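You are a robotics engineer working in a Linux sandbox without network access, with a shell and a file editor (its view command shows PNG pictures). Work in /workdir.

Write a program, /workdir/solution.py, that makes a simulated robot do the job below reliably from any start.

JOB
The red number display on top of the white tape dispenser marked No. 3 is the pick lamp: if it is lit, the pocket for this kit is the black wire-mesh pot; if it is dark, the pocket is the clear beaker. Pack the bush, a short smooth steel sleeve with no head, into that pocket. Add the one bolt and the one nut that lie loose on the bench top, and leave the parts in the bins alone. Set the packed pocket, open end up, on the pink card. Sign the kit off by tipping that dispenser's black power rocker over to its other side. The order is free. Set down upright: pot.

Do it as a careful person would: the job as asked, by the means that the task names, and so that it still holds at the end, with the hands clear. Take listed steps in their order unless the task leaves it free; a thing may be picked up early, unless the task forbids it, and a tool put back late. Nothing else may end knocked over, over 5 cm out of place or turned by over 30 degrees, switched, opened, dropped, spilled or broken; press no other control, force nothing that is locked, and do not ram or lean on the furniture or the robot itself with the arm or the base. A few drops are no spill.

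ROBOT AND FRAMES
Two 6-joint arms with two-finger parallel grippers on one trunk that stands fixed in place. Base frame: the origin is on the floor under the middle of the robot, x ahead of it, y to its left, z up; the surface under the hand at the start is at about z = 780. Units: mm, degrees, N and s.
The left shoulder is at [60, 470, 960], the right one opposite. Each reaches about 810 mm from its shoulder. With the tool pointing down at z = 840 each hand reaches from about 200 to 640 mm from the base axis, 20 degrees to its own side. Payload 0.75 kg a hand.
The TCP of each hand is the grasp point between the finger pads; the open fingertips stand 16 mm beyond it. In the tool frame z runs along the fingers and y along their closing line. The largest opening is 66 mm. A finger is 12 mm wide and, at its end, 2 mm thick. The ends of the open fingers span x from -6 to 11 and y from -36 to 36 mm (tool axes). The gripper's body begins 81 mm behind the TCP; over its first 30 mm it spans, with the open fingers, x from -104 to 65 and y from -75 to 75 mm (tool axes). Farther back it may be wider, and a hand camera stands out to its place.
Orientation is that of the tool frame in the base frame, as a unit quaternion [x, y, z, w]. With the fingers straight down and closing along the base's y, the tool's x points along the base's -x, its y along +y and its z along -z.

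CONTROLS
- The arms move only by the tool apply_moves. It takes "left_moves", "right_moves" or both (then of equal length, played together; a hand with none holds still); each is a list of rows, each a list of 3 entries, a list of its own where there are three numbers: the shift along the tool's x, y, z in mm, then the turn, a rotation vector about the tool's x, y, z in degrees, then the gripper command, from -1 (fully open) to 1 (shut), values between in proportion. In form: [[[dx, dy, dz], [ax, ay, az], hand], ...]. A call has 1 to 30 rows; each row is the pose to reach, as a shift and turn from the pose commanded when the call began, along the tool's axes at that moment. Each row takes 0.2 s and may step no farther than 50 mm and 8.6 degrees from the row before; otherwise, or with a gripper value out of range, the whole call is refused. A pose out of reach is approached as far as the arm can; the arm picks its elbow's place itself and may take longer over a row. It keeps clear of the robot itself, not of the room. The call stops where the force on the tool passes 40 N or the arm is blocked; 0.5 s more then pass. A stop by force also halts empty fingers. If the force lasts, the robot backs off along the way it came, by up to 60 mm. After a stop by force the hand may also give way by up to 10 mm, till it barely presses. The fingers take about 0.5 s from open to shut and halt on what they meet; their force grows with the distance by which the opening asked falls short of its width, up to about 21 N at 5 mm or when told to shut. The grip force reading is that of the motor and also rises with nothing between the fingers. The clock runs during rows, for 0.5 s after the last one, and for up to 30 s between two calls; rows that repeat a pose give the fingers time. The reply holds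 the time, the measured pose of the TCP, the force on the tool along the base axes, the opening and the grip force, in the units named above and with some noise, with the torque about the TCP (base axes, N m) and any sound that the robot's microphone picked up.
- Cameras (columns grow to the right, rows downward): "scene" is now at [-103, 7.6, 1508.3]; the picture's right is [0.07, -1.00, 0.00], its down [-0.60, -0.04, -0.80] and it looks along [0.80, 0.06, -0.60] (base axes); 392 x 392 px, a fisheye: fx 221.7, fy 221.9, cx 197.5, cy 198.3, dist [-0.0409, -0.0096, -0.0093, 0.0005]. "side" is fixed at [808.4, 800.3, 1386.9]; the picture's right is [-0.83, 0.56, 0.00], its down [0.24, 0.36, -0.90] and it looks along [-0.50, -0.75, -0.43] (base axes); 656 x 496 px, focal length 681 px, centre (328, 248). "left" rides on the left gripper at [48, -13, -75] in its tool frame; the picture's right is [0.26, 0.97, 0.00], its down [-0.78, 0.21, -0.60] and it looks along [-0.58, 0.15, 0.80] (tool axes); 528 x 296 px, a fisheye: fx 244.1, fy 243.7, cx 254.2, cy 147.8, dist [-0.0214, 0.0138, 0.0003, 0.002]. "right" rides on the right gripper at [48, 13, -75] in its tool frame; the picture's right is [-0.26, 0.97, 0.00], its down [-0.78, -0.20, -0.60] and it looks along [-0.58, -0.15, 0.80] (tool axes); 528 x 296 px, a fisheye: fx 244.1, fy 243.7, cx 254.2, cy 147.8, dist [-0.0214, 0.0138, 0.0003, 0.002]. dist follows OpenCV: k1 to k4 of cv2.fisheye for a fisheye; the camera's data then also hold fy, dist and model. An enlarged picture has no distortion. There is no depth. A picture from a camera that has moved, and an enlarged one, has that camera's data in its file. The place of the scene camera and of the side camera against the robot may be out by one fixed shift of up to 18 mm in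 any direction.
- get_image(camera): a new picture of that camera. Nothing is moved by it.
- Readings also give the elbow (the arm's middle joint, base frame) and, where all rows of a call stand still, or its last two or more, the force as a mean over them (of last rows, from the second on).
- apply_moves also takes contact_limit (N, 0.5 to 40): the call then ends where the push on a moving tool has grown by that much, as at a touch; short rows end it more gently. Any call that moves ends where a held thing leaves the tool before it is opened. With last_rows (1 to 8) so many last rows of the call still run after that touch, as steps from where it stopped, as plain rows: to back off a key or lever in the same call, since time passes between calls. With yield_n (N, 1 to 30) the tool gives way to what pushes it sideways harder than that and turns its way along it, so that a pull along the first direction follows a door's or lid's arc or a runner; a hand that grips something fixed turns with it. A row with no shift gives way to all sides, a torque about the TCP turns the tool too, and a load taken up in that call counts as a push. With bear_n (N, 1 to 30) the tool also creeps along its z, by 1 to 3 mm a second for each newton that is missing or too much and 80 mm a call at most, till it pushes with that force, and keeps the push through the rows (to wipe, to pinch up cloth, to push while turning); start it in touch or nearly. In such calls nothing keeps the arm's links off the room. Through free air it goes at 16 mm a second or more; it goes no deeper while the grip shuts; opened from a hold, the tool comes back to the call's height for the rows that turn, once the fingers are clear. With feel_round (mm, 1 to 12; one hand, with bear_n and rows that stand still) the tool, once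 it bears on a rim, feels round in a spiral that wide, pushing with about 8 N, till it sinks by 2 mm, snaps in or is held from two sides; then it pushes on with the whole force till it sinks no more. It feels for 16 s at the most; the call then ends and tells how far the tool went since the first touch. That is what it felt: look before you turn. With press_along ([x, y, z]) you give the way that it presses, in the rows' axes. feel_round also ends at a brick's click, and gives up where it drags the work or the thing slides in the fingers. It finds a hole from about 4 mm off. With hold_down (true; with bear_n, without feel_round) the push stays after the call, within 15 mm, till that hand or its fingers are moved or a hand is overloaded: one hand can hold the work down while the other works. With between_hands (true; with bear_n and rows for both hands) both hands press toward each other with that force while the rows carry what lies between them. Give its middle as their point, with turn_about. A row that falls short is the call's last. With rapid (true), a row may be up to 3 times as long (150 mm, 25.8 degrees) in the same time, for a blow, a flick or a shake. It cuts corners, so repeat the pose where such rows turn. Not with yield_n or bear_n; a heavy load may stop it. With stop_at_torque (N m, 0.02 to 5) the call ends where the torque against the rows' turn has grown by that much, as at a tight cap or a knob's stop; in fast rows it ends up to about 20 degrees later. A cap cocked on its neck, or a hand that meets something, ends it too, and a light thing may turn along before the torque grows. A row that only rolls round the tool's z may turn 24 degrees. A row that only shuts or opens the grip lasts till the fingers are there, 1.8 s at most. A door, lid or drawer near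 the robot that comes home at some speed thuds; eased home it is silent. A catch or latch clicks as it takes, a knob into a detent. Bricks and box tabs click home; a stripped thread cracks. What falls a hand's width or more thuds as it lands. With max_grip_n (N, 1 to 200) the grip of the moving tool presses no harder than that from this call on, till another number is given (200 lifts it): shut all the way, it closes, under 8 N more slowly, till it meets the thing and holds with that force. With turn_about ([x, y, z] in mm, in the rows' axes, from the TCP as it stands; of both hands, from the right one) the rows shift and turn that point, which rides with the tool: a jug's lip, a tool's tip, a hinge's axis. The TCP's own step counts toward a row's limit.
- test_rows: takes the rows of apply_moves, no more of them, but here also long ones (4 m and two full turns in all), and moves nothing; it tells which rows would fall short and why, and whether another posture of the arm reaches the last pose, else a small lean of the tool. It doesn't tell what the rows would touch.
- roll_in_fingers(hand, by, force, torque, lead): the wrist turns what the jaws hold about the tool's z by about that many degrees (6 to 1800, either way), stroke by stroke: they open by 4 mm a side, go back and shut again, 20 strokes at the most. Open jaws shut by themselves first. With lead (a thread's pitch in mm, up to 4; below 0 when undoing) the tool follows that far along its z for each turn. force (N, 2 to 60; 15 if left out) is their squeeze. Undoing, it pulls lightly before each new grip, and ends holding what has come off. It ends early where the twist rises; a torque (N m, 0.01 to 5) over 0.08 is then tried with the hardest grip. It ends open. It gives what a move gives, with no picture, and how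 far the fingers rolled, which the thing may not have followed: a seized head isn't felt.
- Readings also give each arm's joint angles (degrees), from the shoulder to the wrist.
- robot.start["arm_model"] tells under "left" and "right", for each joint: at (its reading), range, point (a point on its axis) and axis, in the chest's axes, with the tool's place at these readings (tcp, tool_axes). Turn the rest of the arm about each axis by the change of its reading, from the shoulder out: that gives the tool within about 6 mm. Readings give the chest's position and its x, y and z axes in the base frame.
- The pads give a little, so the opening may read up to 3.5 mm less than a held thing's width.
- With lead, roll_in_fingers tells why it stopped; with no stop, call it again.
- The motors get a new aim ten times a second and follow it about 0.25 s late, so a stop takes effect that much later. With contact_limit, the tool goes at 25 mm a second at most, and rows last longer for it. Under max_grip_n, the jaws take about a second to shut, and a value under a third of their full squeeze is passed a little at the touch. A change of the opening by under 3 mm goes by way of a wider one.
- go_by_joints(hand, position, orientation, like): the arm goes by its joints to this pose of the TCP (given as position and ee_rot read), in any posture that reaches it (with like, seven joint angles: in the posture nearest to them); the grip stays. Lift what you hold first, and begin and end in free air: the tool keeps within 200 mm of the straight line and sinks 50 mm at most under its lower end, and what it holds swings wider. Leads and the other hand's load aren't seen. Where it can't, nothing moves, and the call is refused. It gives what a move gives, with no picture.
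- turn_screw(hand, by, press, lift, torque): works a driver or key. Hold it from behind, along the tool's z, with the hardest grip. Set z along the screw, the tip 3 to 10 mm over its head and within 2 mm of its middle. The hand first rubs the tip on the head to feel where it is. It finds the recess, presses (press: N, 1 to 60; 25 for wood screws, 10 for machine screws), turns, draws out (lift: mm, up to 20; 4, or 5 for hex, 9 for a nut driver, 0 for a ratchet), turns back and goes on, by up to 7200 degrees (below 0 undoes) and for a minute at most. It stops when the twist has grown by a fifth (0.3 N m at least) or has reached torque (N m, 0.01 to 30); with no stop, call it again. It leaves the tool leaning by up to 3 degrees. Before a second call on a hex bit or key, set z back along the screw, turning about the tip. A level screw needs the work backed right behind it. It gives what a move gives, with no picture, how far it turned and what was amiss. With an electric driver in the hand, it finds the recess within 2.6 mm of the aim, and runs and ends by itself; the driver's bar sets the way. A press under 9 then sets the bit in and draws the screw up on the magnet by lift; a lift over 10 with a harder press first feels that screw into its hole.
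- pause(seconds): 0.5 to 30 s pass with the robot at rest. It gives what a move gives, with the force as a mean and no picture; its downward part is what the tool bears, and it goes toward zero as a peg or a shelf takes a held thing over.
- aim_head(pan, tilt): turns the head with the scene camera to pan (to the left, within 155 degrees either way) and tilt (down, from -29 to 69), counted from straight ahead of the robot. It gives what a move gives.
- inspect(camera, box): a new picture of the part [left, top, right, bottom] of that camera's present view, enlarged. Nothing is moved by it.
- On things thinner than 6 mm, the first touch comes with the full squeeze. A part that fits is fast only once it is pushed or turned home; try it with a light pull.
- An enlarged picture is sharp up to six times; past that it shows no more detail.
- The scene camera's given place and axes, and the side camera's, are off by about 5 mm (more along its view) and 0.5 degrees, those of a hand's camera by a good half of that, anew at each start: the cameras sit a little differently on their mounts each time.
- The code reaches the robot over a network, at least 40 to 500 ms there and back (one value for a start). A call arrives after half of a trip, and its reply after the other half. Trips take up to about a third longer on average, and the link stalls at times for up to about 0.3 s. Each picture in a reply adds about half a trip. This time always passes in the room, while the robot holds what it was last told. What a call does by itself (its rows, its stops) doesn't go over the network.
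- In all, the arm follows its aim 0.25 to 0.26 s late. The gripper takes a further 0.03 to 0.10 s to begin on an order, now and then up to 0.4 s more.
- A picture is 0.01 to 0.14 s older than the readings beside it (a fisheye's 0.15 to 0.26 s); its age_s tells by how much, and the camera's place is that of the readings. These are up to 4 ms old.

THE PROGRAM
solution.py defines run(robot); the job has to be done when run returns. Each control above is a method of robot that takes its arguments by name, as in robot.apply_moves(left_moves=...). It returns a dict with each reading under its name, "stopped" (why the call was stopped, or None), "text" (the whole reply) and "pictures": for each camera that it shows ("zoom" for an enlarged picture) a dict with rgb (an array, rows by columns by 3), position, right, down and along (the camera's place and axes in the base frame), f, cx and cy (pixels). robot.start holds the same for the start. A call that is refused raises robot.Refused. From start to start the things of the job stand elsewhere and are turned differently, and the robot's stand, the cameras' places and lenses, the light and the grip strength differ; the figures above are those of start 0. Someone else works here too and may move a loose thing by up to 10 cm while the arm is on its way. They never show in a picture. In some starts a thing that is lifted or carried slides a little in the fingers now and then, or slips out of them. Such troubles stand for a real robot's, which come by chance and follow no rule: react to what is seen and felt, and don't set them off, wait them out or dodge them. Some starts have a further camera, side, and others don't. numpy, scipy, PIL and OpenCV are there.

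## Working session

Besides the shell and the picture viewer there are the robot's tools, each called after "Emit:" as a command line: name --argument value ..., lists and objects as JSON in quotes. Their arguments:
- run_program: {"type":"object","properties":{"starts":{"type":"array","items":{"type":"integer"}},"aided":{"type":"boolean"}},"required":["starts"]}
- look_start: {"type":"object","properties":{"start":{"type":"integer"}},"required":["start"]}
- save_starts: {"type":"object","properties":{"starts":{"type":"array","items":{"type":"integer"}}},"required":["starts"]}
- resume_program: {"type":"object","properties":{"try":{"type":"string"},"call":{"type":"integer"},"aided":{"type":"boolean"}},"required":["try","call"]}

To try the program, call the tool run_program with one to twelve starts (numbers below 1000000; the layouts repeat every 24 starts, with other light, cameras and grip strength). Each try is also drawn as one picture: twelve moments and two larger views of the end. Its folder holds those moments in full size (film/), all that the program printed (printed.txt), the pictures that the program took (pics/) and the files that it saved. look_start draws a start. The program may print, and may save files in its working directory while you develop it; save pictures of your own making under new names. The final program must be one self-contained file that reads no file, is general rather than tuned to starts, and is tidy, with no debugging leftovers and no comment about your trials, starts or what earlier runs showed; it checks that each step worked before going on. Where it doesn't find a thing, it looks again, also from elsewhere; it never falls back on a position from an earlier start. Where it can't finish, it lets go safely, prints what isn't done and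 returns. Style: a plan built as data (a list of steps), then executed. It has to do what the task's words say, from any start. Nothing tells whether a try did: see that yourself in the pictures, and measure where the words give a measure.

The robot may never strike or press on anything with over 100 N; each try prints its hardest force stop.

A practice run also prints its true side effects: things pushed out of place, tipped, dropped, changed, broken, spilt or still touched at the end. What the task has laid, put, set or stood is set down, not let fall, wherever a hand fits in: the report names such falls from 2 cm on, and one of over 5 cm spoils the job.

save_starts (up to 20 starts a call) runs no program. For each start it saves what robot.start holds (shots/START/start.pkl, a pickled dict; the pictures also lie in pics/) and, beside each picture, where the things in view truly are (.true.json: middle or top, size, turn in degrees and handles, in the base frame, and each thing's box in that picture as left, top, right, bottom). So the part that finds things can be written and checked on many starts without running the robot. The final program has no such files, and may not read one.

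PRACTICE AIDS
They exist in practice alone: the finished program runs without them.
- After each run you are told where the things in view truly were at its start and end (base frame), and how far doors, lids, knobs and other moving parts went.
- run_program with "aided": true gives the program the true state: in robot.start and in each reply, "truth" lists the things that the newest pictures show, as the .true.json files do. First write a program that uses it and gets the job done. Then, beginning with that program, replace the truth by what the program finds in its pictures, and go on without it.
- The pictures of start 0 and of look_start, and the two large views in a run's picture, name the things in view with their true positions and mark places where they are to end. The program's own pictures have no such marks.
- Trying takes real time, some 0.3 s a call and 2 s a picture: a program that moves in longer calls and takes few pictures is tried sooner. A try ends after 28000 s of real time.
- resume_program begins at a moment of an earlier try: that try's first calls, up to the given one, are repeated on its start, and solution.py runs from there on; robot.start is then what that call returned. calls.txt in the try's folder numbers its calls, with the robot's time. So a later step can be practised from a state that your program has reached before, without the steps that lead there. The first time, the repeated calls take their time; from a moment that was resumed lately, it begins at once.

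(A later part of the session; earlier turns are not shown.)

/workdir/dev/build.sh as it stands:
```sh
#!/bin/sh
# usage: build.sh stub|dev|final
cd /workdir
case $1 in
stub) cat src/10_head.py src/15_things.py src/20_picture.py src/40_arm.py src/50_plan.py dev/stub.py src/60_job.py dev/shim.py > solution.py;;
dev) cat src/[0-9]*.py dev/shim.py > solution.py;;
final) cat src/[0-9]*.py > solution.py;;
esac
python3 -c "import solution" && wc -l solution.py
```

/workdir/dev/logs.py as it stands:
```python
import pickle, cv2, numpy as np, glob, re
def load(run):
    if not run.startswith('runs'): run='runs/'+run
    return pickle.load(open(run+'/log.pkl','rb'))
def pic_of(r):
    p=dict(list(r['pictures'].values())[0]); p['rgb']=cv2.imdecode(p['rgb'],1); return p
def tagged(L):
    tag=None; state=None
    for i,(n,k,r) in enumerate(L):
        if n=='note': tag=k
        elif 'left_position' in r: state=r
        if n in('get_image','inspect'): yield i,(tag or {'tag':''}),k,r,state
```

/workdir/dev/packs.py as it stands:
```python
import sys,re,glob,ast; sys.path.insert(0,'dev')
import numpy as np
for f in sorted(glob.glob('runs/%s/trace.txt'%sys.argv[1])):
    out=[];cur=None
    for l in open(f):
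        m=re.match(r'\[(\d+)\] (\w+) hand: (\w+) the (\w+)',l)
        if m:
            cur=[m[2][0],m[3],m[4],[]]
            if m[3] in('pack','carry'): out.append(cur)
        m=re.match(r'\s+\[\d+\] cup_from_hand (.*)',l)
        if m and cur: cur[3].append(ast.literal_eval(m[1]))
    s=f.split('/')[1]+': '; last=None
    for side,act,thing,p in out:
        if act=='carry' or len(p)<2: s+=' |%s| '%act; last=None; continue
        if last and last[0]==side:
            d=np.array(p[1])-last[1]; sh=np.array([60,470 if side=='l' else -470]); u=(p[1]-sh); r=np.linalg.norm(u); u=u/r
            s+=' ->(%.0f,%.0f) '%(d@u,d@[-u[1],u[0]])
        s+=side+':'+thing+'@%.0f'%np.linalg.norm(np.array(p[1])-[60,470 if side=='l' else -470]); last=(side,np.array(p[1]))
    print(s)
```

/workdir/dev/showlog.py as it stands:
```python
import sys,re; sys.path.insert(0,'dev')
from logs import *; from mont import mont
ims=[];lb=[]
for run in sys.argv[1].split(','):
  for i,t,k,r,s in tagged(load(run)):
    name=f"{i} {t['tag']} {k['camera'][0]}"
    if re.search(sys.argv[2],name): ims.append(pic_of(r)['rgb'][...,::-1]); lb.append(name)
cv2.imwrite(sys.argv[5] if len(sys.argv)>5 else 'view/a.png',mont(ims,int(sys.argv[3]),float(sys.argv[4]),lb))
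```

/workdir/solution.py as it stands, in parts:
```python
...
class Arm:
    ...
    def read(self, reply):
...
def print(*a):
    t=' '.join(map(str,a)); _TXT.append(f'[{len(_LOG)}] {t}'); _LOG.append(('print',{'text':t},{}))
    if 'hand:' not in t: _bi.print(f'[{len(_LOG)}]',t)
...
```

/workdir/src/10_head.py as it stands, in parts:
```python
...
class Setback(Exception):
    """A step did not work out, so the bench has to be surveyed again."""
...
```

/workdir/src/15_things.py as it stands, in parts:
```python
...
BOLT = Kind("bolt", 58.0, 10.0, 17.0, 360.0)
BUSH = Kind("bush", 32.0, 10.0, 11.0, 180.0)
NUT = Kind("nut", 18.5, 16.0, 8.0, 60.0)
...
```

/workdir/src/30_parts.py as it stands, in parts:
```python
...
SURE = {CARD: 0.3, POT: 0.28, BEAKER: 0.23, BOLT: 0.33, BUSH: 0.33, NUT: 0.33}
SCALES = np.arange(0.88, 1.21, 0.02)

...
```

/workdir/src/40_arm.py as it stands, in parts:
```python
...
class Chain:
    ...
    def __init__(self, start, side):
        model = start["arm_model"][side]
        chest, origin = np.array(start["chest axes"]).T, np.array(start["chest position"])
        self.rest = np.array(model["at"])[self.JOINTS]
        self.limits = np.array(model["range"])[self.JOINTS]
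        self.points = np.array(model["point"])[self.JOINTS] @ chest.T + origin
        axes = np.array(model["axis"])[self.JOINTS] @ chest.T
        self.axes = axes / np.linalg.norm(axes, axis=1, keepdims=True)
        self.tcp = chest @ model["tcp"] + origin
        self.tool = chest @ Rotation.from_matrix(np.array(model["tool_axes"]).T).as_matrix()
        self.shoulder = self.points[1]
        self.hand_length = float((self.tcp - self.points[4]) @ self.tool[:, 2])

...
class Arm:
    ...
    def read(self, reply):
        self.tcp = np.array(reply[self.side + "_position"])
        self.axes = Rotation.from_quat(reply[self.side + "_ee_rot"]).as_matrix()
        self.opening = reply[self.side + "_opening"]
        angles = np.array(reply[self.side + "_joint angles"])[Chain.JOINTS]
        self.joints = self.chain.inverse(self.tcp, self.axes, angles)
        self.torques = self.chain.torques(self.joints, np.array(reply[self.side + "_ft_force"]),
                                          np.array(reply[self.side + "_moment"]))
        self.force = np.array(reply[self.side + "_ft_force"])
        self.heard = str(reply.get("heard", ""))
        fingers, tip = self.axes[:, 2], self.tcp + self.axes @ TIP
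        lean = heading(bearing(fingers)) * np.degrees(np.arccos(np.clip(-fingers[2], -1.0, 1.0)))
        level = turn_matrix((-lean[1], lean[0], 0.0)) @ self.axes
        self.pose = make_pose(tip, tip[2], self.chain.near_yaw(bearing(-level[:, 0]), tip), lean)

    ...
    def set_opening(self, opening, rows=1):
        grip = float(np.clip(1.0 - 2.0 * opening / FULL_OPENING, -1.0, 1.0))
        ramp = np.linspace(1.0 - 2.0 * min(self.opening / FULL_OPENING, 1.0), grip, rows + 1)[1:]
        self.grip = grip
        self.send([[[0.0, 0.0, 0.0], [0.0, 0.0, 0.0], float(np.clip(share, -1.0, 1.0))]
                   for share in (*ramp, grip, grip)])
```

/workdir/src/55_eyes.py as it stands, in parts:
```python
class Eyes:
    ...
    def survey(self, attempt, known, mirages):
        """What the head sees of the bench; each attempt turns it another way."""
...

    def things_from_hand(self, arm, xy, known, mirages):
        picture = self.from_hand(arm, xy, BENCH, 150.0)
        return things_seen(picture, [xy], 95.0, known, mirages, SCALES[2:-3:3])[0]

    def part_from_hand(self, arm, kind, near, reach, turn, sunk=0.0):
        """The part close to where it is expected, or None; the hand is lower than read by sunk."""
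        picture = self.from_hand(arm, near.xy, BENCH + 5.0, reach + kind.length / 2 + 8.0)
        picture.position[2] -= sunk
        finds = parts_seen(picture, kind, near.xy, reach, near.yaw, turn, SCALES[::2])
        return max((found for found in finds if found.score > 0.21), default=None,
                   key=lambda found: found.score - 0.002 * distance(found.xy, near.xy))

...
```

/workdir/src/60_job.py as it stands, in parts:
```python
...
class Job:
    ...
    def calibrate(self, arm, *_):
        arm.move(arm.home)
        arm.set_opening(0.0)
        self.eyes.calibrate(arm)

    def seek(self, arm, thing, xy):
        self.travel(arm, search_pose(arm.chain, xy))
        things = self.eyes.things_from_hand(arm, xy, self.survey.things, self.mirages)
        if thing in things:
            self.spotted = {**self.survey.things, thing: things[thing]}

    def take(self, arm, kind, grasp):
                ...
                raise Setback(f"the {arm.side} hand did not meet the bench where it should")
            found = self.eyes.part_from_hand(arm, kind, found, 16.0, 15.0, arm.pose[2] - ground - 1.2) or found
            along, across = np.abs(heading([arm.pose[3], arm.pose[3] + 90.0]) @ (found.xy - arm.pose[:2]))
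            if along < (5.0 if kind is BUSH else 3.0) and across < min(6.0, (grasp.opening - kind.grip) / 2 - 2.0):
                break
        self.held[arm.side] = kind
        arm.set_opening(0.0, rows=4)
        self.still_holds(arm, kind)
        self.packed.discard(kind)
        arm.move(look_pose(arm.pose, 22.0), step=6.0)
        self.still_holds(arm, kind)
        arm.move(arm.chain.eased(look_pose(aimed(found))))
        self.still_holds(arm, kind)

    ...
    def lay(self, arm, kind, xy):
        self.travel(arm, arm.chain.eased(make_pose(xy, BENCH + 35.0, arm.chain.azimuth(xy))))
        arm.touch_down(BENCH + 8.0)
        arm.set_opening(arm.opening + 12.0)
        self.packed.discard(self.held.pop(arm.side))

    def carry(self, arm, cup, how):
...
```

```bash
cd /workdir; sed -n '1,/^def rocker_seen/p' src/32_panel.py; dev/build.sh final; cat > dev/lint.py <<'E'
import ast,re,collections
s=open('/workdir/solution.py').read(); t=ast.parse(s)
loads=collections.Counter()
for n in ast.walk(t):
    if isinstance(n,ast.Name) and isinstance(n.ctx,ast.Load): loads[n.id]+=1
    if isinstance(n,ast.Attribute) and isinstance(n.ctx,ast.Load): loads[n.attr]+=1
    if isinstance(n,ast.Constant) and isinstance(n.value,str): loads[n.value]+=1
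for n in ast.walk(t):
    names=[]
    if isinstance(n,(ast.FunctionDef,ast.ClassDef)): names=[n.name]
    if isinstance(n,ast.Name) and isinstance(n.ctx,ast.Store): names=[n.id]
    if isinstance(n,ast.Attribute) and isinstance(n.ctx,ast.Store): names=[n.attr]
    if isinstance(n,(ast.Import,ast.ImportFrom)): names=[a.asname or a.name for a in n.names]
    for x in names:
        if not loads[x] and not x.startswith('_') and x!='run': print('unused',x,n.lineno)
    if isinstance(n,ast.FunctionDef):
        used={m.id for m in ast.walk(n) if isinstance(m,ast.Name) and isinstance(m.ctx,ast.Load)}
        for a in n.args.args:
            if a.arg not in used and a.arg not in('self','_'): print('unused arg',n.name,a.arg)
        for m in ast.walk(n):
            if isinstance(m,ast.Name) and isinstance(m.ctx,ast.Store) and m.id not in used and m.id!='_': print('unused local',n.name,m.id)
L=s.split('\n')
print('long',[(i+1,len(l)) for i,l in enumerate(L) if len(l)>120], 'trail',[i+1 for i,l in enumerate(L) if l!=l.rstrip()])
print([ (i+1,l.strip()[:90]) for i,l in enumerate(L) if '#' in l and '----' not in l])
E
python3 dev/lint.py; grep -n -B3 -e "^# ----" solution.py | grep -v "^--" | cut -c1-60 | head -50
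```

```text
# The dispenser's dark key panel, counted from the power rocker's middle.
PANEL_TOP = BENCH + 155.0
PANEL_X, PANEL_Y = (-16.7, 16.7), (-113.0, 15.5)
DISPLAY = np.array([0.0, -101.0])
PANEL_TURNS = np.arange(-12.0, 12.1, 2.0)


def whiteness(view):
    grey = view.soft.min(axis=2)
    return view.seen * np.clip(4.0 * grey / np.percentile(grey, 98) - 2.4, -1.0, 1.0)


def panel_seen(picture, near, reach):
    """The rocker's place, by the dark panel on the dispenser's white top."""
    half = 10.0 - PANEL_Y[0]
    view = TopView(picture, near, np.add(reach, half), PANEL_TOP, 1.0)

    def kernels_at(yaw, _):
        return [-0.5 * contrast(view.stencil(turned([slab(PANEL_X, PANEL_Y, PANEL_TOP)], yaw), half), 6)]

    return view.peak(*Matcher(whiteness(view)).best_turns(kernels_at, PANEL_TURNS))


def display_lit(picture, rocker):
    middle = rocker.xy + turned([np.r_[DISPLAY, 0.0]], rocker.yaw)[0][:2]
    red, green, blue = cv2.split(TopView(picture, middle, (13.0, 8.0), PANEL_TOP, 0.5).rgb)
    return bool(np.percentile(red - np.maximum(green, blue), 90) > 35.0)


def rocker_seen(picture, near, reach, scales):
1406 solution.py
unused arg lay kind
unused limits 522
long [] trail []
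[(74, 'FAINT = 8.0         # grey levels per pixel at which an edge counts half'), (261, '# Each part as convex solids: its body, the faces that shine, and its hole.'), (413, "# The dispenser's dark key panel, counted from the power rocker's middle."), (591, 'GIVE = np.array([0.35, 0.365, 0.21, 1.6, 0.7, 0.0])          # degrees per N m'), (592, 'FRICTION = np.array([0.3, 2.1, 2.0, 0.09, 0.33, 0.0])        # N m'), (701, 'ON_CARD = (26.0, 14.0)      # along and across the card, from its middle'), (1120, 'self.held = {}                      # side: the part in that hand'), (1122, 'self.tried = defaultdict(list)      # part: the grasps used on it'), (1124, 'self.spotted = {}                   # what a hand camera found since the last survey'), (1127, '# Planning'), (1178, '# Moving about'), (1207, '# The steps'), (1267, 'self.packed.add(kind)       # from here it can only stay in the hand, go in, or show on th')]
43-    return float(np.hypot(a[0] - b[0], a[1] - b[1]))
44-
45-
46:# -------------------------------------------------------
69-Survey = namedtuple("Survey", "front back rocker lit thin
70-
71-
72:# -------------------------------------------------------
256-    return [points @ turn.T for points in solids]
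257-
258-
259:# ------------------------------------------------------
461-    scale = max(finds, key=lambda scale: finds[scale].sc
462-    return picture.position + (np.r_[finds[scale].xy, to
463-
464:# ------------------------------------------------------
686-        self.send([[[0.0, 0.0, 0.0], [0.0, 0.0, 0.0], fl
687-                   for share in (*ramp, grip, grip)])
688-
689:# ------------------------------------------------------
985-        return self.steps
986-
987-
988:# ------------------------------------------------------
1107-        return found.xy, card_seen(picture, xy, 60.0)
1108-
1109-
1110:# -----------------------------------------------------
```

```bash
cd /workdir; grep -n "\.force\b" src/*.py | cut -c1-120; python3 - <<'E'
def sub(f,a,b):
    s=open(f).read(); assert s.count(a)==1,(f,a,s.count(a)); open(f,'w').write(s.replace(a,b))
sub('src/40_arm.py','''        self.limits = np.array(model["range"])[self.JOINTS]
''','')
sub('src/40_arm.py','''        self.force = np.array(reply[self.side + "_ft_force"])
''','')
sub('src/60_job.py','''        self.packed.discard(self.held.pop(arm.side))
''','''        self.packed.discard(kind)
        del self.held[arm.side]
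''')
sub('src/60_job.py','''        arm.set_opening(0.0)
        self.eyes.calibrate(arm)
''','''        arm.set_opening(0.0)
        if arm.opening > 3.0:
            raise Setback(f"the {arm.side} hand does not shut")
        self.eyes.calibrate(arm)
''')
import glob
for f in sorted(glob.glob('src/[0-9]*.py'))[1:]:
    s=open(f).read(); open(f,'w').write('\n\n'+s.strip('\n')+'\n')
E
dev/build.sh dev
```

```text
src/40_arm.py:147:        self.force = np.array(reply[self.side + "_ft_force"])
1452 solution.py
```

Emit:
run_program --starts '[69,70,71,73,74]'

```text
start 69: the program ran to its end; ended at 337 s after 174 calls; force stops 0; side effects: none; picture: runs/022_start69/film.png
truly, at the start (base frame, mm): steel spacer middle [335.0, -385.0, 785.0], turned -72.0 degrees; pen pot middle [463.0, -102.0, 829.0], turned -156.0 degrees; bolt middle [296.0, -165.0, 789.0], turned -111.0 degrees; nut middle [488.0, -286.0, 784.0], turned -133.0 degrees; index card middle [297.0, 68.0, 781.0], turned -70.0 degrees; third dispenser power switch middle [648.0, 229.0, 939.0], turned to 7.0 degrees (shut -7.0, open 7.0); lab beaker middle [443.0, -400.0, 827.0], turned -90.0 degrees
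truly, at the end (base frame, mm): steel spacer middle [298.0, 81.0, 791.0], turned 51.0 degrees; pen pot middle [290.0, 69.0, 831.0], turned -131.0 degrees; bolt middle [300.0, 58.0, 793.0], turned -129.0 degrees; nut middle [272.0, 53.0, 794.0], turned 140.0 degrees; index card middle [297.0, 68.0, 781.0], turned -70.0 degrees; third dispenser power switch middle [648.0, 229.0, 939.0], turned to -7.0 degrees (shut -7.0, open 7.0); lab beaker middle [443.0, -400.0, 827.0], turned -90.0 degrees
truly, parts that move: third dispenser power switch turns from -7 (shut) to 7 (open) degrees: 7 at the start, -7 to 7 on the way, -7 at the end; pressure roller wheel turns from 0 (shut) to 360 (open) degrees: 1.3 at the start, 1.3 to 1.3 on the way, 1.3 at the end; third dispenser mode switch turns from -7 (shut) to 7 (open) degrees: -7 at the start, -7 to -7 on the way, -7 at the end; third dispenser reel hub turns from 0 (shut) to 360 (open) degrees: 0 at the start, 0 to 0 on the way, -0 at the end; third dispenser long length key slides from 0 (shut) to 2 (open) mm: -0 at the start, -0 to -0 on the way, -0 at the end; third dispenser short length key slides from 0 (shut) to 2 (open) mm: -0 at the start, -0 to -0 on the way, -0 at the end; third dispenser tab length key slides from 0 (shut) to 2 (open) mm: -0 at the start, -0 to -0 on the way, -0 at the end; third dispenser feed key slides from 0 (shut) to 2 (open) mm: -0 at the start, -0 to -0 on the way, -0 at the end
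[275] the kit is packed and signed off

start 70: the program ran to its end; ended at 452 s after 210 calls; force stops 0; side effects: none; picture: runs/022_start70/film.png
truly, at the start (base frame, mm): steel spacer middle [418.0, -311.0, 785.0], turned -70.0 degrees; pen pot middle [476.0, -219.0, 829.0], turned -77.0 degrees; bolt middle [321.0, -241.0, 789.0], turned 34.0 degrees; nut middle [402.0, -407.0, 784.0], turned -41.0 degrees; index card middle [472.0, -92.0, 781.0], turned -22.0 degrees; third dispenser power switch middle [698.0, 329.0, 939.0], turned to 7.0 degrees (shut -7.0, open 7.0)
truly, at the end (base frame, mm): steel spacer middle [471.0, -108.0, 791.0], turned 97.0 degrees; pen pot middle [473.0, -88.0, 831.0], turned -63.0 degrees; bolt middle [471.0, -78.0, 793.0], turned 45.0 degrees; nut middle [490.0, -106.0, 790.0], turned 75.0 degrees; index card middle [473.0, -90.0, 781.0], turned -21.0 degrees; third dispenser power switch middle [698.0, 329.0, 939.0], turned to -7.0 degrees (shut -7.0, open 7.0); lab beaker middle [493.0, -420.0, 827.0], turned -90.0 degrees
truly, parts that move: third dispenser power switch turns from -7 (shut) to 7 (open) degrees: 7 at the start, -7 to 7 on the way, -7 at the end; pressure roller wheel turns from 0 (shut) to 360 (open) degrees: 1.3 at the start, 1.3 to 1.3 on the way, 1.3 at the end; third dispenser mode switch turns from -7 (shut) to 7 (open) degrees: -7 at the start, -7 to -7 on the way, -7 at the end; third dispenser reel hub turns from 0 (shut) to 360 (open) degrees: 0 at the start, 0 to 0 on the way, -0 at the end; third dispenser roller knob turns from -70 (shut) to 70 (open) degrees: 70 at the start, 70 to 70 on the way, 70 at the end; third dispenser feed key slides from 0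 (shut) to 2 (open) mm: -0 at the start, -0 to -0 on the way, -0 at the end; third dispenser tab length key slides from 0 (shut) to 2 (open) mm: -0 at the start, -0 to -0 on the way, -0 at the end; third dispenser short length key slides from 0 (shut) to 2 (open) mm: -0 at the start, -0 to -0 on the way, -0 at the end
[108] setback: the nut is not in the right hand
[323] the kit is packed and signed off

start 71: the program ran to its end; ended at 343 s after 187 calls; force stops 0; side effects: none; picture: runs/022_start71/film.png
truly, at the start (base frame, mm): steel spacer middle [338.0, -278.0, 785.0], turned 117.0 degrees; pen pot middle [403.0, -144.0, 829.0], turned 86.0 degrees; bolt middle [407.0, -23.0, 789.0], turned -94.0 degrees; nut middle [286.0, -230.0, 784.0], turned -56.0 degrees; index card middle [348.0, 40.0, 781.0], turned -89.0 degrees; third dispenser power switch middle [648.0, 279.0, 939.0], turned to 7.0 degrees (shut -7.0, open 7.0)
truly, at the end (base frame, mm): steel spacer middle [332.0, 55.0, 791.0], turned -96.0 degrees; pen pot middle [348.0, 41.0, 831.0], turned 108.0 degrees; bolt middle [350.0, 42.0, 795.0], turned 61.0 degrees; nut middle [364.0, 29.0, 790.0], turned 124.0 degrees; index card middle [348.0, 40.0, 781.0], turned -88.0 degrees; third dispenser power switch middle [648.0, 279.0, 939.0], turned to -7.0 degrees (shut -7.0, open 7.0); lab beaker middle [443.0, -346.0, 827.0], turned -90.0 degrees
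truly, parts that move: third dispenser power switch turns from -7 (shut) to 7 (open) degrees: 7 at the start, -7 to 7 on the way, -7 at the end; pressure roller wheel turns from 0 (shut) to 360 (open) degrees: 1.3 at the start, 1.3 to 1.3 on the way, 1.3 at the end; third dispenser mode switch turns from -7 (shut) to 7 (open) degrees: -7 at the start, -7 to -7 on the way, -7 at the end; third dispenser reel hub turns from 0 (shut) to 360 (open) degrees: 0 at the start, 0 to 0 on the way, -0 at the end; third dispenser long length key slides from 0 (shut) to 2 (open) mm: -0 at the start, -0 to -0 on the way, -0 at the end; third dispenser short length key slides from 0 (shut) to 2 (open) mm: -0 at the start, -0 to -0 on the way, -0 at the end; third dispenser tab length key slides from 0 (shut) to 2 (open) mm: -0 at the start, -0 to -0 on the way, -0 at the end; third dispenser feed key slides from 0 (shut) to 2 (open) mm: -0 at the start, -0 to -0 on the way, -0 at the end
[142] setback: the bolt is not where it was seen
[294] the kit is packed and signed off

start 73: the program ran to its end; ended at 392 s after 222 calls; force stops 0; side effects: none; picture: runs/022_start73/film.png
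truly, at the start (base frame, mm): steel spacer middle [418.0, -187.0, 785.0], turned 88.0 degrees; pen pot middle [470.0, 14.0, 829.0], turned 67.0 degrees; bolt middle [422.0, -82.0, 789.0], turned -89.0 degrees; nut middle [531.0, -115.0, 784.0], turned 105.0 degrees; index card middle [342.0, 181.0, 781.0], turned -68.0 degrees; third dispenser power switch middle [698.0, 229.0, 939.0], turned to 7.0 degrees (shut -7.0, open 7.0); lab beaker middle [493.0, -228.0, 827.0], turned -90.0 degrees
truly, at the end (base frame, mm): steel spacer middle [319.0, 177.0, 791.0], turned -11.0 degrees; pen pot middle [339.0, 178.0, 831.0], turned 91.0 degrees; bolt middle [341.0, 179.0, 795.0], turned -103.0 degrees; nut middle [354.0, 169.0, 790.0], turned -24.0 degrees; index card middle [342.0, 181.0, 781.0], turned -68.0 degrees; third dispenser power switch middle [698.0, 229.0, 939.0], turned to -7.0 degrees (shut -7.0, open 7.0)
truly, parts that move: third dispenser power switch turns from -7 (shut) to 7 (open) degrees: 7 at the start, -7 to 7 on the way, -7 at the end; third dispenser mode switch turns from -7 (shut) to 7 (open) degrees: -7 at the start, -7 to -7 on the way, -7 at the end; third dispenser long length key slides from 0 (shut) to 2 (open) mm: -0 at the start, -0 to -0 on the way, -0 at the end; third dispenser short length key slides from 0 (shut) to 2 (open) mm: -0 at the start, -0 to -0 on the way, -0 at the end; third dispenser tab length key slides from 0 (shut) to 2 (open) mm: -0 at the start, -0 to -0 on the way, -0 at the end; third dispenser feed key slides from 0 (shut) to 2 (open) mm: -0 at the start, -0 to -0 on the way, -0 at the end; third dispenser reel hub turns from 0 (shut) to 360 (open) degrees: 0 at the start, 0 to 0 on the way, -0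 at the end; pressure roller wheel turns from 0 (shut) to 360 (open) degrees: 1.3 at the start, 1.3 to 1.3 on the way, 1.3 at the end
[34] setback: the pot is not where it was seen
[341] the kit is packed and signed off

start 74: the program ran to its end; ended at 297 s after 182 calls; force stops 0; side effects: none; picture: runs/022_start74/film.png
truly, at the start (base frame, mm): steel spacer middle [396.0, -438.0, 785.0], turned -20.0 degrees; pen pot middle [459.0, -219.0, 829.0], turned -10.0 degrees; bolt middle [339.0, -264.0, 789.0], turned -107.0 degrees; nut middle [373.0, -353.0, 784.0], turned -23.0 degrees; index card middle [441.0, -29.0, 781.0], turned 96.0 degrees; third dispenser power switch middle [648.0, 229.0, 939.0], turned to 7.0 degrees (shut -7.0, open 7.0)
truly, at the end (base frame, mm): steel spacer middle [441.0, -54.0, 791.0], turned 6.0 degrees; pen pot middle [439.0, -28.0, 831.0], turned 3.0 degrees; bolt middle [436.0, -24.0, 795.0], turned -132.0 degrees; nut middle [433.0, -4.0, 794.0], turned -7.0 degrees; index card middle [442.0, -28.0, 781.0], turned 96.0 degrees; third dispenser power switch middle [648.0, 229.0, 939.0], turned to -7.0 degrees (shut -7.0, open 7.0); lab beaker middle [443.0, -500.0, 827.0], turned -90.0 degrees
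truly, parts that move: third dispenser power switch turns from -7 (shut) to 7 (open) degrees: 7 at the start, -7 to 7 on the way, -7 at the end; pressure roller wheel turns from 0 (shut) to 360 (open) degrees: 1.3 at the start, 1.3 to 1.3 on the way, 1.3 at the end; third dispenser mode switch turns from -7 (shut) to 7 (open) degrees: -7 at the start, -7 to -7 on the way, -7 at the end; third dispenser reel hub turns from 0 (shut) to 360 (open) degrees: 0 at the start, 0 to 0 on the way, -0 at the end; third dispenser long length key slides from 0 (shut) to 2 (open) mm: -0 at the start, -0 to -0 on the way, -0 at the end; third dispenser tab length key slides from 0 (shut) to 2 (open) mm: -0 at the start, -0 to -0 on the way, -0 at the end; third dispenser short length key slides from 0 (shut) to 2 (open) mm: -0 at the start, -0 to -0 on the way, -0 at the end; third dispenser roller knob turns from -70 (shut) to 70 (open) degrees: 70 at the start, 70 to 70 on the way, 70 at the end
[285] the kit is packed and signed off
```

```bash
cd /workdir; python3 dev/takes.py 022_start70,022_start71,022_start73 | cut -c1-150; awk '/take the nut/{f=1} f{print; n++} n>5{exit}' runs/022_start70/trace.txt | cut -c1-250; grep -E "survey" runs/022_start73/trace.txt | head -2 | cut -c1-140; python3 dev/showlog.py 022_start70 '^(8[0-9]|9[0-9]|10[0-7]) part' 4 0.8
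```

```text
== 022_start70
26 r bolt yaw36 lean[0 0] | z782 [ 4.1 -0.5] s0.53 | z781 [0.6 1.4] s0.51 o8.6 o8.6 o8.6
88 r nut yaw7 lean[0 0] | z783 None o0.4
     setback: the nut is not in the right hand
121 r nut yaw-69 lean[10  0] | z781 [3.3 1.5] s0.38 | z782 [ 1.5 -3.6] s0.43 o17.6 o17.6 o17.6
182 r bush yaw110 lean[10  0] | z782 [-0.4 -1.6] s0.6 o8.2 o8.2 o8.2
== 022_start71
26 r nut yaw65 lean[-1  0] | z781 [ 2.  -0.8] s0.67 o15.3 o15.3 o15.3
77 r bush yaw115 lean[0 0] | z781 [ 1.3 -1.8] s0.71 o8.5 o8.5 o8.5
130 r bolt
     setback: the bolt is not where it was seen
155 r bolt yaw-91 lean[0 0] | z782 [ 2.4 -1.3] s0.34 o8.7 o8.7 o8.7
== 022_start73
     setback: the pot is not where it was seen
79 r bolt yaw88 lean[0 0] | z783 [-2.5 -0.8] s0.41 o8.4 o8.4 o8.4
131 r bush yaw-95 lean[18  3] | z782 [ 6.9 -2.8] s0.45 | z782 [ 2.6 -2.2] s0.39 o8.3 o8.3 o8.3
196 r nut yaw163 lean[-12  -3] | z781 [-1.3  5.3] s0.61 o15.1 o15.1 o15.1
[88] right hand: take the nut
   [93] part_from_hand [[396.6, -405.3], 15.14, 0.71]
   [97] part_from_hand [[379.6, -392.3], 6.49, 0.24]
   [105] part_from_hand None
[107] setback: the nut is not in the right hand
   [120] survey [280.0, 680.0, [700.0, 336.0], True, {'card': [[474.0, -88.0], 160.0, 1.01], 'pot': [[479.0, -217.0], 0.0, 0.39], 'beaker': [[492.0, -422.0], 0.0, 0.35], 'nut': [[467.0, -358.0], -6.49, 0.56], 'bush': [[416.3, -310.7], -70.0, 0.41]}]
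   [26] survey [282.0, 690.0, [710.0, 227.0], True, {'card': [[344.0, 180.0], 112.0, 0.99], 'pot': [[476.0, 9.0], 0.0, 0.39], 'beaker': [[49
   [45] survey [280.0, 687.0, [707.0, 225.0], True, {'card': [[342.0, 178.0], 112.0, 0.99], 'pot': [[415.0, -9.0], 0.0, 0.4], 'beaker': [[49
```

View /workdir/view/a.png

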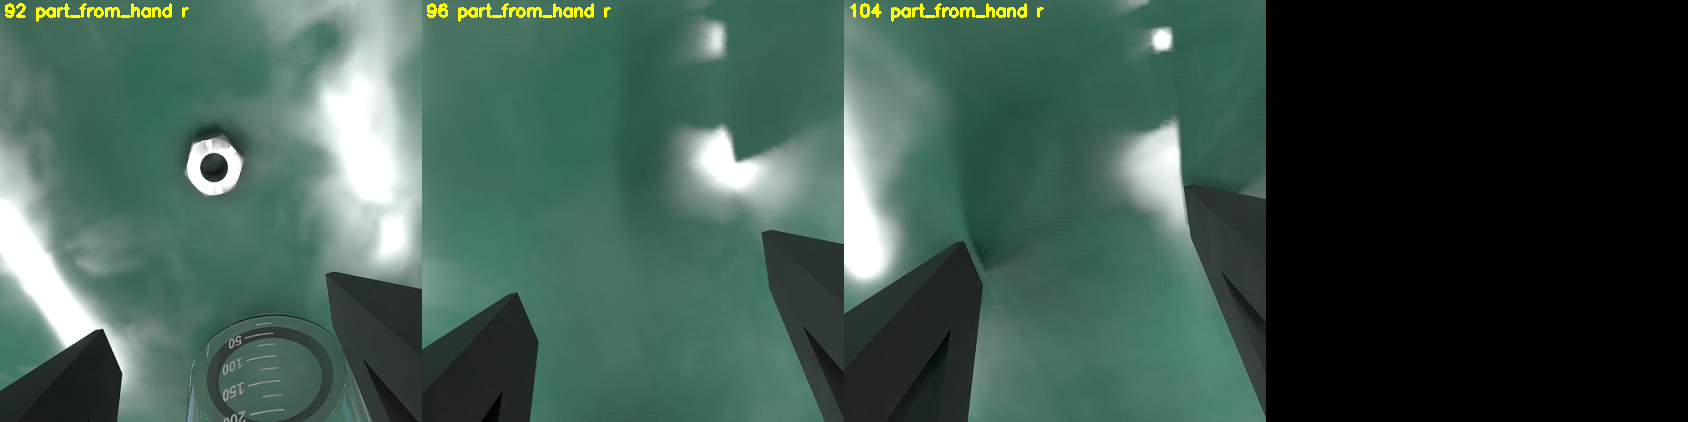

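```bash
cd /workdir; python3 - <<'E'
import re,glob,ast,collections,numpy as np
S=collections.defaultdict(list)
for f in sorted(glob.glob('runs/0*/trace.txt')):
    if f[5:8]<'016': continue
    cur=None
    for l in open(f):
        m=re.match(r'\[\d+\] (\w+) hand: (\w+) the (\w+)',l)
        if m or 'setback' in l:
            if cur:
                ok=bool(m) or 'held thing' in l
                if ok:
                    for j,s in enumerate(cur[1][:3]): S[cur[0],j].append(s)
                else: print(f[5:16],cur,l.strip()[-40:])
            cur=[m[3],[]] if m and m[2]=='take' else None
        m=re.match(r'\s+\[\d+\] part_from_hand (.*)',l)
        if m and cur:
            v=ast.literal_eval(m[1]); cur[1].append(v[2] if v else 0)
for k in sorted(S): print(k,len(S[k]),sorted(S[k])[:6])
E
```

```text
016_start49 ['bolt', [0.52, 0.5, 0.48, 0.49, 0.47, 0.49, 0.49]] tback: the bolt is not in the right hand
016_start50 ['nut', [0.57, 0.27, 0.35, 0.34, 0.43, 0.39, 0.47]] etback: the nut is not in the right hand
016_start50 ['bush', [0.61, 0.5, 0.21, 0.46, 0.21, 0.41, 0.23]] tback: the bush is not in the right hand
016_start50 ['bush', [0.55, 0.53, 0.25, 0.47, 0.25, 0.51, 0.26]] tback: the bush is not in the right hand
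016_start54 ['nut', [0.63, 0.65, 0.59, 0.64, 0.6, 0.67, 0.61]] setback: the nut is not in the left hand
016_start54 ['nut', [0.59, 0.57, 0.5, 0.64, 0.41, 0.33, 0.55]] setback: the nut is not in the left hand
016_start54 ['bush', [0.52, 0.44, 0.31, 0.42, 0.33, 0.41, 0.3]] etback: the bush is not in the left hand
017_start72 ['bush', [0.6, 0]] tback: the bush is not where it was seen
018_start57 ['nut', [0.68, 0]] etback: the nut is not where it was seen
018_start72 ['bush', [0.6, 0]] tback: the bush is not where it was seen
019_start60 ['bolt', [0.6, 0]] tback: the bolt is not where it was seen
022_start70 ['nut', [0.71, 0.24, 0]] etback: the nut is not in the right hand
022_start71 ['bolt', [0.53, 0]] tback: the bolt is not where it was seen
('bolt', 0) 32 [0.37, 0.38, 0.38, 0.42, 0.44, 0.46]
('bolt', 1) 32 [0.41, 0.41, 0.41, 0.42, 0.43, 0.43]
('bolt', 2) 32 [0.28, 0.3, 0.3, 0.34, 0.34, 0.34]
('bush', 0) 27 [0.33, 0.34, 0.42, 0.43, 0.45, 0.46]
('bush', 1) 27 [0.33, 0.35, 0.37, 0.39, 0.42, 0.42]
('bush', 2) 27 [0.24, 0.24, 0.28, 0.29, 0.31, 0.34]
('nut', 0) 30 [0.37, 0.41, 0.57, 0.57, 0.58, 0.6]
('nut', 1) 30 [0.36, 0.37, 0.42, 0.44, 0.45, 0.49]
('nut', 2) 30 [0.37, 0.37, 0.38, 0.4, 0.43, 0.43]
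```

```bash
cd /workdir; python3 - <<'E'
def sub(f,a,b):
    s=open(f).read(); assert s.count(a)==1,(f,a,s.count(a)); open(f,'w').write(s.replace(a,b))
sub('src/55_eyes.py','def things_from_hand(self, arm, xy, known, mirages):','def things_from_hand(self, arm, xy, known):')
sub('src/55_eyes.py','95.0, known, mirages, SCALES','95.0, known, [], SCALES')
sub('src/60_job.py','self.survey.things, self.mirages)\n        if thing in','self.survey.things)\n        if thing in')
sub('src/55_eyes.py','if found.score > 0.21)','if found.score > LIKELY[kind])')
sub('src/30_parts.py','''SCALES = np''','''LIKELY = {BOLT: 0.21, BUSH: 0.21, NUT: 0.29}
SCALES = np''')
E
dev/build.sh dev
```

```text
1453 solution.py
```

Emit:
run_program --starts '[75,76,77,78,79]'

```text
start 75: the program ran to its end; ended at 355 s after 191 calls; force stops 0; side effects: none; picture: runs/023_start75/film.png
truly, at the start (base frame, mm): steel spacer middle [341.0, -287.0, 785.0], turned -40.0 degrees; pen pot middle [478.0, -71.0, 829.0], turned -95.0 degrees; bolt middle [384.0, -206.0, 789.0], turned 71.0 degrees; nut middle [454.0, -223.0, 784.0], turned 11.0 degrees; index card middle [413.0, 81.0, 781.0], turned -30.0 degrees; third dispenser power switch middle [648.0, 279.0, 939.0], turned to 7.0 degrees (shut -7.0, open 7.0)
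truly, at the end (base frame, mm): steel spacer middle [428.0, 77.0, 791.0], turned 59.0 degrees; pen pot middle [410.0, 81.0, 831.0], turned -58.0 degrees; bolt middle [409.0, 76.0, 800.0], turned 74.0 degrees; nut middle [410.0, 77.0, 790.0], turned -165.0 degrees; index card middle [413.0, 81.0, 781.0], turned -30.0 degrees; third dispenser power switch middle [648.0, 279.0, 939.0], turned to -7.0 degrees (shut -7.0, open 7.0); lab beaker middle [443.0, -435.0, 827.0], turned -90.0 degrees
truly, parts that move: third dispenser power switch turns from -7 (shut) to 7 (open) degrees: 7 at the start, -7 to 7 on the way, -7 at the end; pressure roller wheel turns from 0 (shut) to 360 (open) degrees: 1.3 at the start, 1.3 to 1.3 on the way, 1.3 at the end; third dispenser mode switch turns from -7 (shut) to 7 (open) degrees: -7 at the start, -7 to -7 on the way, -7 at the end; third dispenser reel hub turns from 0 (shut) to 360 (open) degrees: 0 at the start, 0 to 0 on the way, -0 at the end; third dispenser long length key slides from 0 (shut) to 2 (open) mm: -0 at the start, -0 to -0 on the way, -0 at the end; third dispenser short length key slides from 0 (shut) to 2 (open) mm: -0 at the start, -0 to -0 on the way, -0 at the end; third dispenser tab length key slides from 0 (shut) to 2 (open) mm: -0 at the start, -0 to -0 on the way, -0 at the end; third dispenser feed key slides from 0 (shut) to 2 (open) mm: -0 at the start, -0 to -0 on the way, -0 at the end
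[299] the kit is packed and signed off

start 76: the program ran to its end; ended at 342 s after 169 calls; force stops 0; side effects: none; picture: runs/023_start76/film.png
truly, at the start (base frame, mm): steel spacer middle [260.0, -170.0, 785.0], turned -102.0 degrees; pen pot middle [481.0, -322.0, 829.0], turned 80.0 degrees; bolt middle [292.0, -268.0, 789.0], turned -46.0 degrees; nut middle [495.0, -205.0, 784.0], turned -87.0 degrees; index card middle [341.0, -4.0, 781.0], turned 35.0 degrees; third dispenser power switch middle [648.0, 279.0, 939.0], turned to 7.0 degrees (shut -7.0, open 7.0)
truly, at the end (base frame, mm): steel spacer middle [314.0, 6.0, 791.0], turned -124.0 degrees; pen pot middle [335.0, -8.0, 831.0], turned 117.0 degrees; bolt middle [349.0, -15.0, 794.0], turned 50.0 degrees; nut middle [333.0, 5.0, 790.0], turned -3.0 degrees; index card middle [341.0, -4.0, 781.0], turned 35.0 degrees; third dispenser power switch middle [648.0, 279.0, 939.0], turned to -7.0 degrees (shut -7.0, open 7.0); lab beaker middle [443.0, -450.0, 827.0], turned -90.0 degrees
truly, parts that move: third dispenser power switch turns from -7 (shut) to 7 (open) degrees: 7 at the start, -7 to 7 on the way, -7 at the end; pressure roller wheel turns from 0 (shut) to 360 (open) degrees: 1.3 at the start, 1.3 to 1.3 on the way, 1.3 at the end; third dispenser mode switch turns from -7 (shut) to 7 (open) degrees: -7 at the start, -7 to -7 on the way, -7 at the end; third dispenser reel hub turns from 0 (shut) to 360 (open) degrees: 0 at the start, 0 to 0 on the way, -0 at the end; third dispenser long length key slides from 0 (shut) to 2 (open) mm: -0 at the start, -0 to -0 on the way, -0 at the end; third dispenser short length key slides from 0 (shut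) to 2 (open) mm: -0 at the start, -0 to -0 on the way, -0 at the end; third dispenser tab length key slides from 0 (shut) to 2 (open) mm: -0 at the start, -0 to -0 on the way, -0 at the end; third dispenser feed key slides from 0 (shut) to 2 (open) mm: -0 at the start, -0 to -0 on the way, -0 at the end
[268] the kit is packed and signed off

start 77: the program ran to its end; ended at 318 s after 171 calls; force stops 0; side effects: none; picture: runs/023_start77/film.png
truly, at the start (base frame, mm): steel spacer middle [400.0, -127.0, 785.0], turned 145.0 degrees; pen pot middle [482.0, 14.0, 829.0], turned -139.0 degrees; bolt middle [310.0, -136.0, 789.0], turned 22.0 degrees; nut middle [429.0, -306.0, 784.0], turned -171.0 degrees; index card middle [351.0, 14.0, 781.0], turned 162.0 degrees; third dispenser power switch middle [698.0, 279.0, 939.0], turned to 7.0 degrees (shut -7.0, open 7.0)
truly, at the end (base frame, mm): steel spacer middle [360.0, 24.0, 798.0], turned 128.0 degrees; pen pot middle [338.0, 7.0, 831.0], turned -155.0 degrees; bolt middle [338.0, 13.0, 795.0], turned 74.0 degrees; nut middle [360.0, 9.0, 790.0], turned 84.0 degrees; index card middle [344.0, 11.0, 781.0], turned 160.0 degrees; third dispenser power switch middle [698.0, 279.0, 939.0], turned to -7.0 degrees (shut -7.0, open 7.0); lab beaker middle [493.0, -383.0, 827.0], turned -90.0 degrees
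truly, parts that move: third dispenser power switch turns from -7 (shut) to 7 (open) degrees: 7 at the start, -7 to 7 on the way, -7 at the end; third dispenser mode switch turns from -7 (shut) to 7 (open) degrees: -7 at the start, -7 to -7 on the way, -7 at the end; third dispenser long length key slides from 0 (shut) to 2 (open) mm: -0 at the start, -0 to -0 on the way, -0 at the end; third dispenser short length key slides from 0 (shut) to 2 (open) mm: -0 at the start, -0 to -0 on the way, -0 at the end; third dispenser reel hub turns from 0 (shut) to 360 (open) degrees: 0 at the start, 0 to 0 on the way, -0 at the end; third dispenser tab length key slides from 0 (shut) to 2 (open) mm: -0 at the start, -0 to -0 on the way, -0 at the end; third dispenser feed key slides from 0 (shut) to 2 (open) mm: -0 at the start, -0 to -0 on the way, -0 at the end; pressure roller wheel turns from 0 (shut) to 360 (open) degrees: 1.3 at the start, 1.3 to 1.3 on the way, 1.3 at the end
[270] the kit is packed and signed off

start 78: the program ran to its end; ended at 360 s after 211 calls; force stops 0; side effects: none; picture: runs/023_start78/film.png
truly, at the start (base frame, mm): steel spacer middle [367.0, -144.0, 785.0], turned 110.0 degrees; pen pot middle [480.0, 60.0, 829.0], turned 39.0 degrees; bolt middle [310.0, -57.0, 789.0], turned -178.0 degrees; nut middle [380.0, -53.0, 784.0], turned -149.0 degrees; index card middle [321.0, 249.0, 781.0], turned 37.0 degrees; third dispenser power switch middle [648.0, 279.0, 939.0], turned to 7.0 degrees (shut -7.0, open 7.0); third dispenser short length key middle [648.0, 216.0, 936.0], slid to -0.0 (shut 0.0, open 2.0); third dispenser tab length key middle [648.0, 235.0, 936.0], slid to -0.0 (shut 0.0, open 2.0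); third dispenser long length key middle [648.0, 197.0, 936.0], slid to -0.0 (shut 0.0, open 2.0); third dispenser feed key middle [648.0, 254.0, 936.0], slid to -0.0 (shut 0.0, open 2.0); third dispenser mode switch middle [648.0, 142.0, 939.0], turned to -7.0 degrees (shut -7.0, open 7.0)
truly, at the end (base frame, mm): steel spacer middle [324.0, 258.0, 791.0], turned 136.0 degrees; pen pot middle [324.0, 243.0, 831.0], turned 38.0 degrees; bolt middle [314.0, 236.0, 794.0], turned 137.0 degrees; nut middle [339.0, 266.0, 790.0], turned -163.0 degrees; index card middle [320.0, 251.0, 781.0], turned 37.0 degrees; third dispenser power switch middle [648.0, 279.0, 939.0], turned to -7.0 degrees (shut -7.0, open 7.0)
truly, parts that move: third dispenser power switch turns from -7 (shut) to 7 (open) degrees: 7 at the start, -7 to 7 on the way, -7 at the end; third dispenser short length key slides from 0 (shut) to 2 (open) mm: -0 at the start, -0 to -0 on the way, -0 at the end; third dispenser tab length key slides from 0 (shut) to 2 (open) mm: -0 at the start, -0 to -0 on the way, -0 at the end; third dispenser long length key slides from 0 (shut) to 2 (open) mm: -0 at the start, -0 to -0 on the way, -0 at the end; third dispenser feed key slides from 0 (shut) to 2 (open) mm: -0 at the start, -0 to -0 on the way, -0 at the end; third dispenser mode switch turns from -7 (shut) to 7 (open) degrees: -7 at the start, -7 to -7 on the way, -7 at the end; third dispenser reel hub turns from 0 (shut) to 360 (open) degrees: 0 at the start, 0 to 0 on the way, -0 at the end; third dispenser roller knob turns from -70 (shut) to 70 (open) degrees: 70 at the start, 70 to 70 on the way, 70 at the end
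[160] setback: the left arm was stopped: stopped in row 6 (left hand): the held thing left the tool; the commanded pose is now the measured one
[326] the kit is packed and signed off

start 79: the program ran to its end; ended at 438 s after 210 calls; force stops 0; side effects: none; picture: runs/023_start79/film.png
truly, at the start (base frame, mm): steel spacer middle [422.0, -230.0, 785.0], turned -122.0 degrees; pen pot middle [467.0, -12.0, 829.0], turned -41.0 degrees; bolt middle [286.0, 86.0, 789.0], turned 40.0 degrees; nut middle [322.0, -277.0, 784.0], turned -93.0 degrees; index card middle [361.0, 175.0, 781.0], turned 0.0 degrees; third dispenser power switch middle [648.0, 279.0, 939.0], turned to 7.0 degrees (shut -7.0, open 7.0); third dispenser mode switch middle [648.0, 142.0, 939.0], turned to -7.0 degrees (shut -7.0, open 7.0); third dispenser long length key middle [648.0, 197.0, 936.0], slid to -0.0 (shut 0.0, open 2.0); third dispenser short length key middle [648.0, 216.0, 936.0], slid to -0.0 (shut 0.0, open 2.0); third dispenser tab length key middle [648.0, 235.0, 936.0], slid to -0.0 (shut 0.0, open 2.0); third dispenser feed key middle [648.0, 254.0, 936.0], slid to -0.0 (shut 0.0, open 2.0); lab beaker middle [443.0, -313.0, 827.0], turned -90.0 degrees
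truly, at the end (base frame, mm): steel spacer middle [343.0, 157.0, 791.0], turned -40.0 degrees; pen pot middle [360.0, 174.0, 831.0], turned 1.0 degrees; bolt middle [363.0, 168.0, 801.0], turned 161.0 degrees; nut middle [357.0, 173.0, 790.0], turned -65.0 degrees; index card middle [361.0, 175.0, 781.0], turned 0.0 degrees; third dispenser power switch middle [648.0, 279.0, 939.0], turned to -7.0 degrees (shut -7.0, open 7.0); lab beaker middle [443.0, -313.0, 827.0], turned -90.0 degrees
truly, parts that move: third dispenser power switch turns from -7 (shut) to 7 (open) degrees: 7 at the start, -7 to 7 on the way, -7 at the end; third dispenser mode switch turns from -7 (shut) to 7 (open) degrees: -7 at the start, -7 to -7 on the way, -7 at the end; third dispenser long length key slides from 0 (shut) to 2 (open) mm: -0 at the start, -0 to -0 on the way, -0 at the end; third dispenser short length key slides from 0 (shut) to 2 (open) mm: -0 at the start, -0 to -0 on the way, -0 at the end; third dispenser tab length key slides from 0 (shut) to 2 (open) mm: -0 at the start, -0 to -0 on the way, -0 at the end; third dispenser feed key slides from 0 (shut) to 2 (open) mm: -0 at the start, -0 to -0 on the way, -0 at the end; pressure roller wheel turns from 0 (shut) to 360 (open) degrees: 1.3 at the start, 1.3 to 1.3 on the way, 1.3 at the end; third dispenser reel hub turns from 0 (shut) to 360 (open) degrees: 0 at the start, 0 to 0 on the way, -0 at the end
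[173] setback: the bush has been turned
[324] the kit is packed and signed off
```

```bash
cd /workdir; awk '/take the bush/{f=1} f{print; n++} n>9{exit}' runs/023_start79/trace.txt | cut -c1-260; grep survey runs/023_start79/trace.txt | head -1 | cut -c1-330;  python3 dev/showlog.py 023_start79 '^(16[0-9]|17[0-2]|19[0-9]) part' 4 0.8; python3 dev/packs.py '02[23]_*'
```

```text
[165] right hand: take the bush
   [171] part_from_hand [[411.8, -225.0], 17.5, 0.27]
[172] setback: the bush has been turned
   [185] survey [230.0, 624.0, [644.0, 280.0], True, {'card': [[358.0, 180.0], 0.0, 1.04], 'pot': [[288.0, -26.0], 0.0, 0.4], 'beaker': [[436.0, -310.0], 0.0, 0.27], 'bush': [[416.3, -226.0], 57.5, 0.47]}]
[186] right hand: take the bush
   [191] part_from_hand [[416.3, -233.0], 57.5, 0.27]
   [195] part_from_hand [[421.3, -233.3], 55.0, 0.27]
   [203] part_from_hand [[422.3, -234.3], 55.0, 0.47]
[207] right hand: pack the bush
   [212] mouth_seen [[294.4, -39.6], 0.0, 0.46]
   [26] survey [230.0, 625.0, [645.0, 280.0], True, {'card': [[358.0, 180.0], 0.0, 1.04], 'pot': [[465.0, -9.0], 0.0, 0.37], 'beaker': [[436.0, -310.0], 0.0, 0.28], 'nut': [[317.0, -274.0], -23.78, 0.63], 'bolt': [[283.0, 90.7], 42.07, 0.54], 'bush': [[415.3, -226.0], 58.75, 0.46]}]
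022_start69: r:bolt@544 ->(0,0) r:nut@544 ->(-1,-0) r:bush@543 |carry| 
022_start70: r:bolt@485 ->(-3,0) r:nut@482 ->(0,0) r:bush@482 |carry| 
022_start71: r:nut@470 ->(0,0) r:bush@470 ->(-1,-0) r:bolt@470 |carry| 
022_start73:  |carry|  |carry| r:bolt@539 ->(-3,7) r:bush@536 ->(-0,5) r:nut@536 |carry| 
022_start74: r:nut@474 ->(-1,-0) r:bolt@473 ->(-2,1) r:bush@471 |carry| 
023_start75:  |carry| r:nut@504 ->(-1,-0) r:bolt@504 ->(-1,-0) r:bush@503 |carry| 
023_start76: r:bush@446 ->(-1,0) r:nut@445 ->(0,0) r:bolt@445 |carry| 
023_start77:  |carry| r:bolt@549 ->(-3,8) r:nut@546 ->(0,0) r:bush@546
023_start78:  |carry| l:bolt@350 ->(0,-0) l:nut@350 ->(0,0) l:bush@350
023_start79:  |carry| r:nut@494l:bolt@553r:bush@487 |carry| 
```

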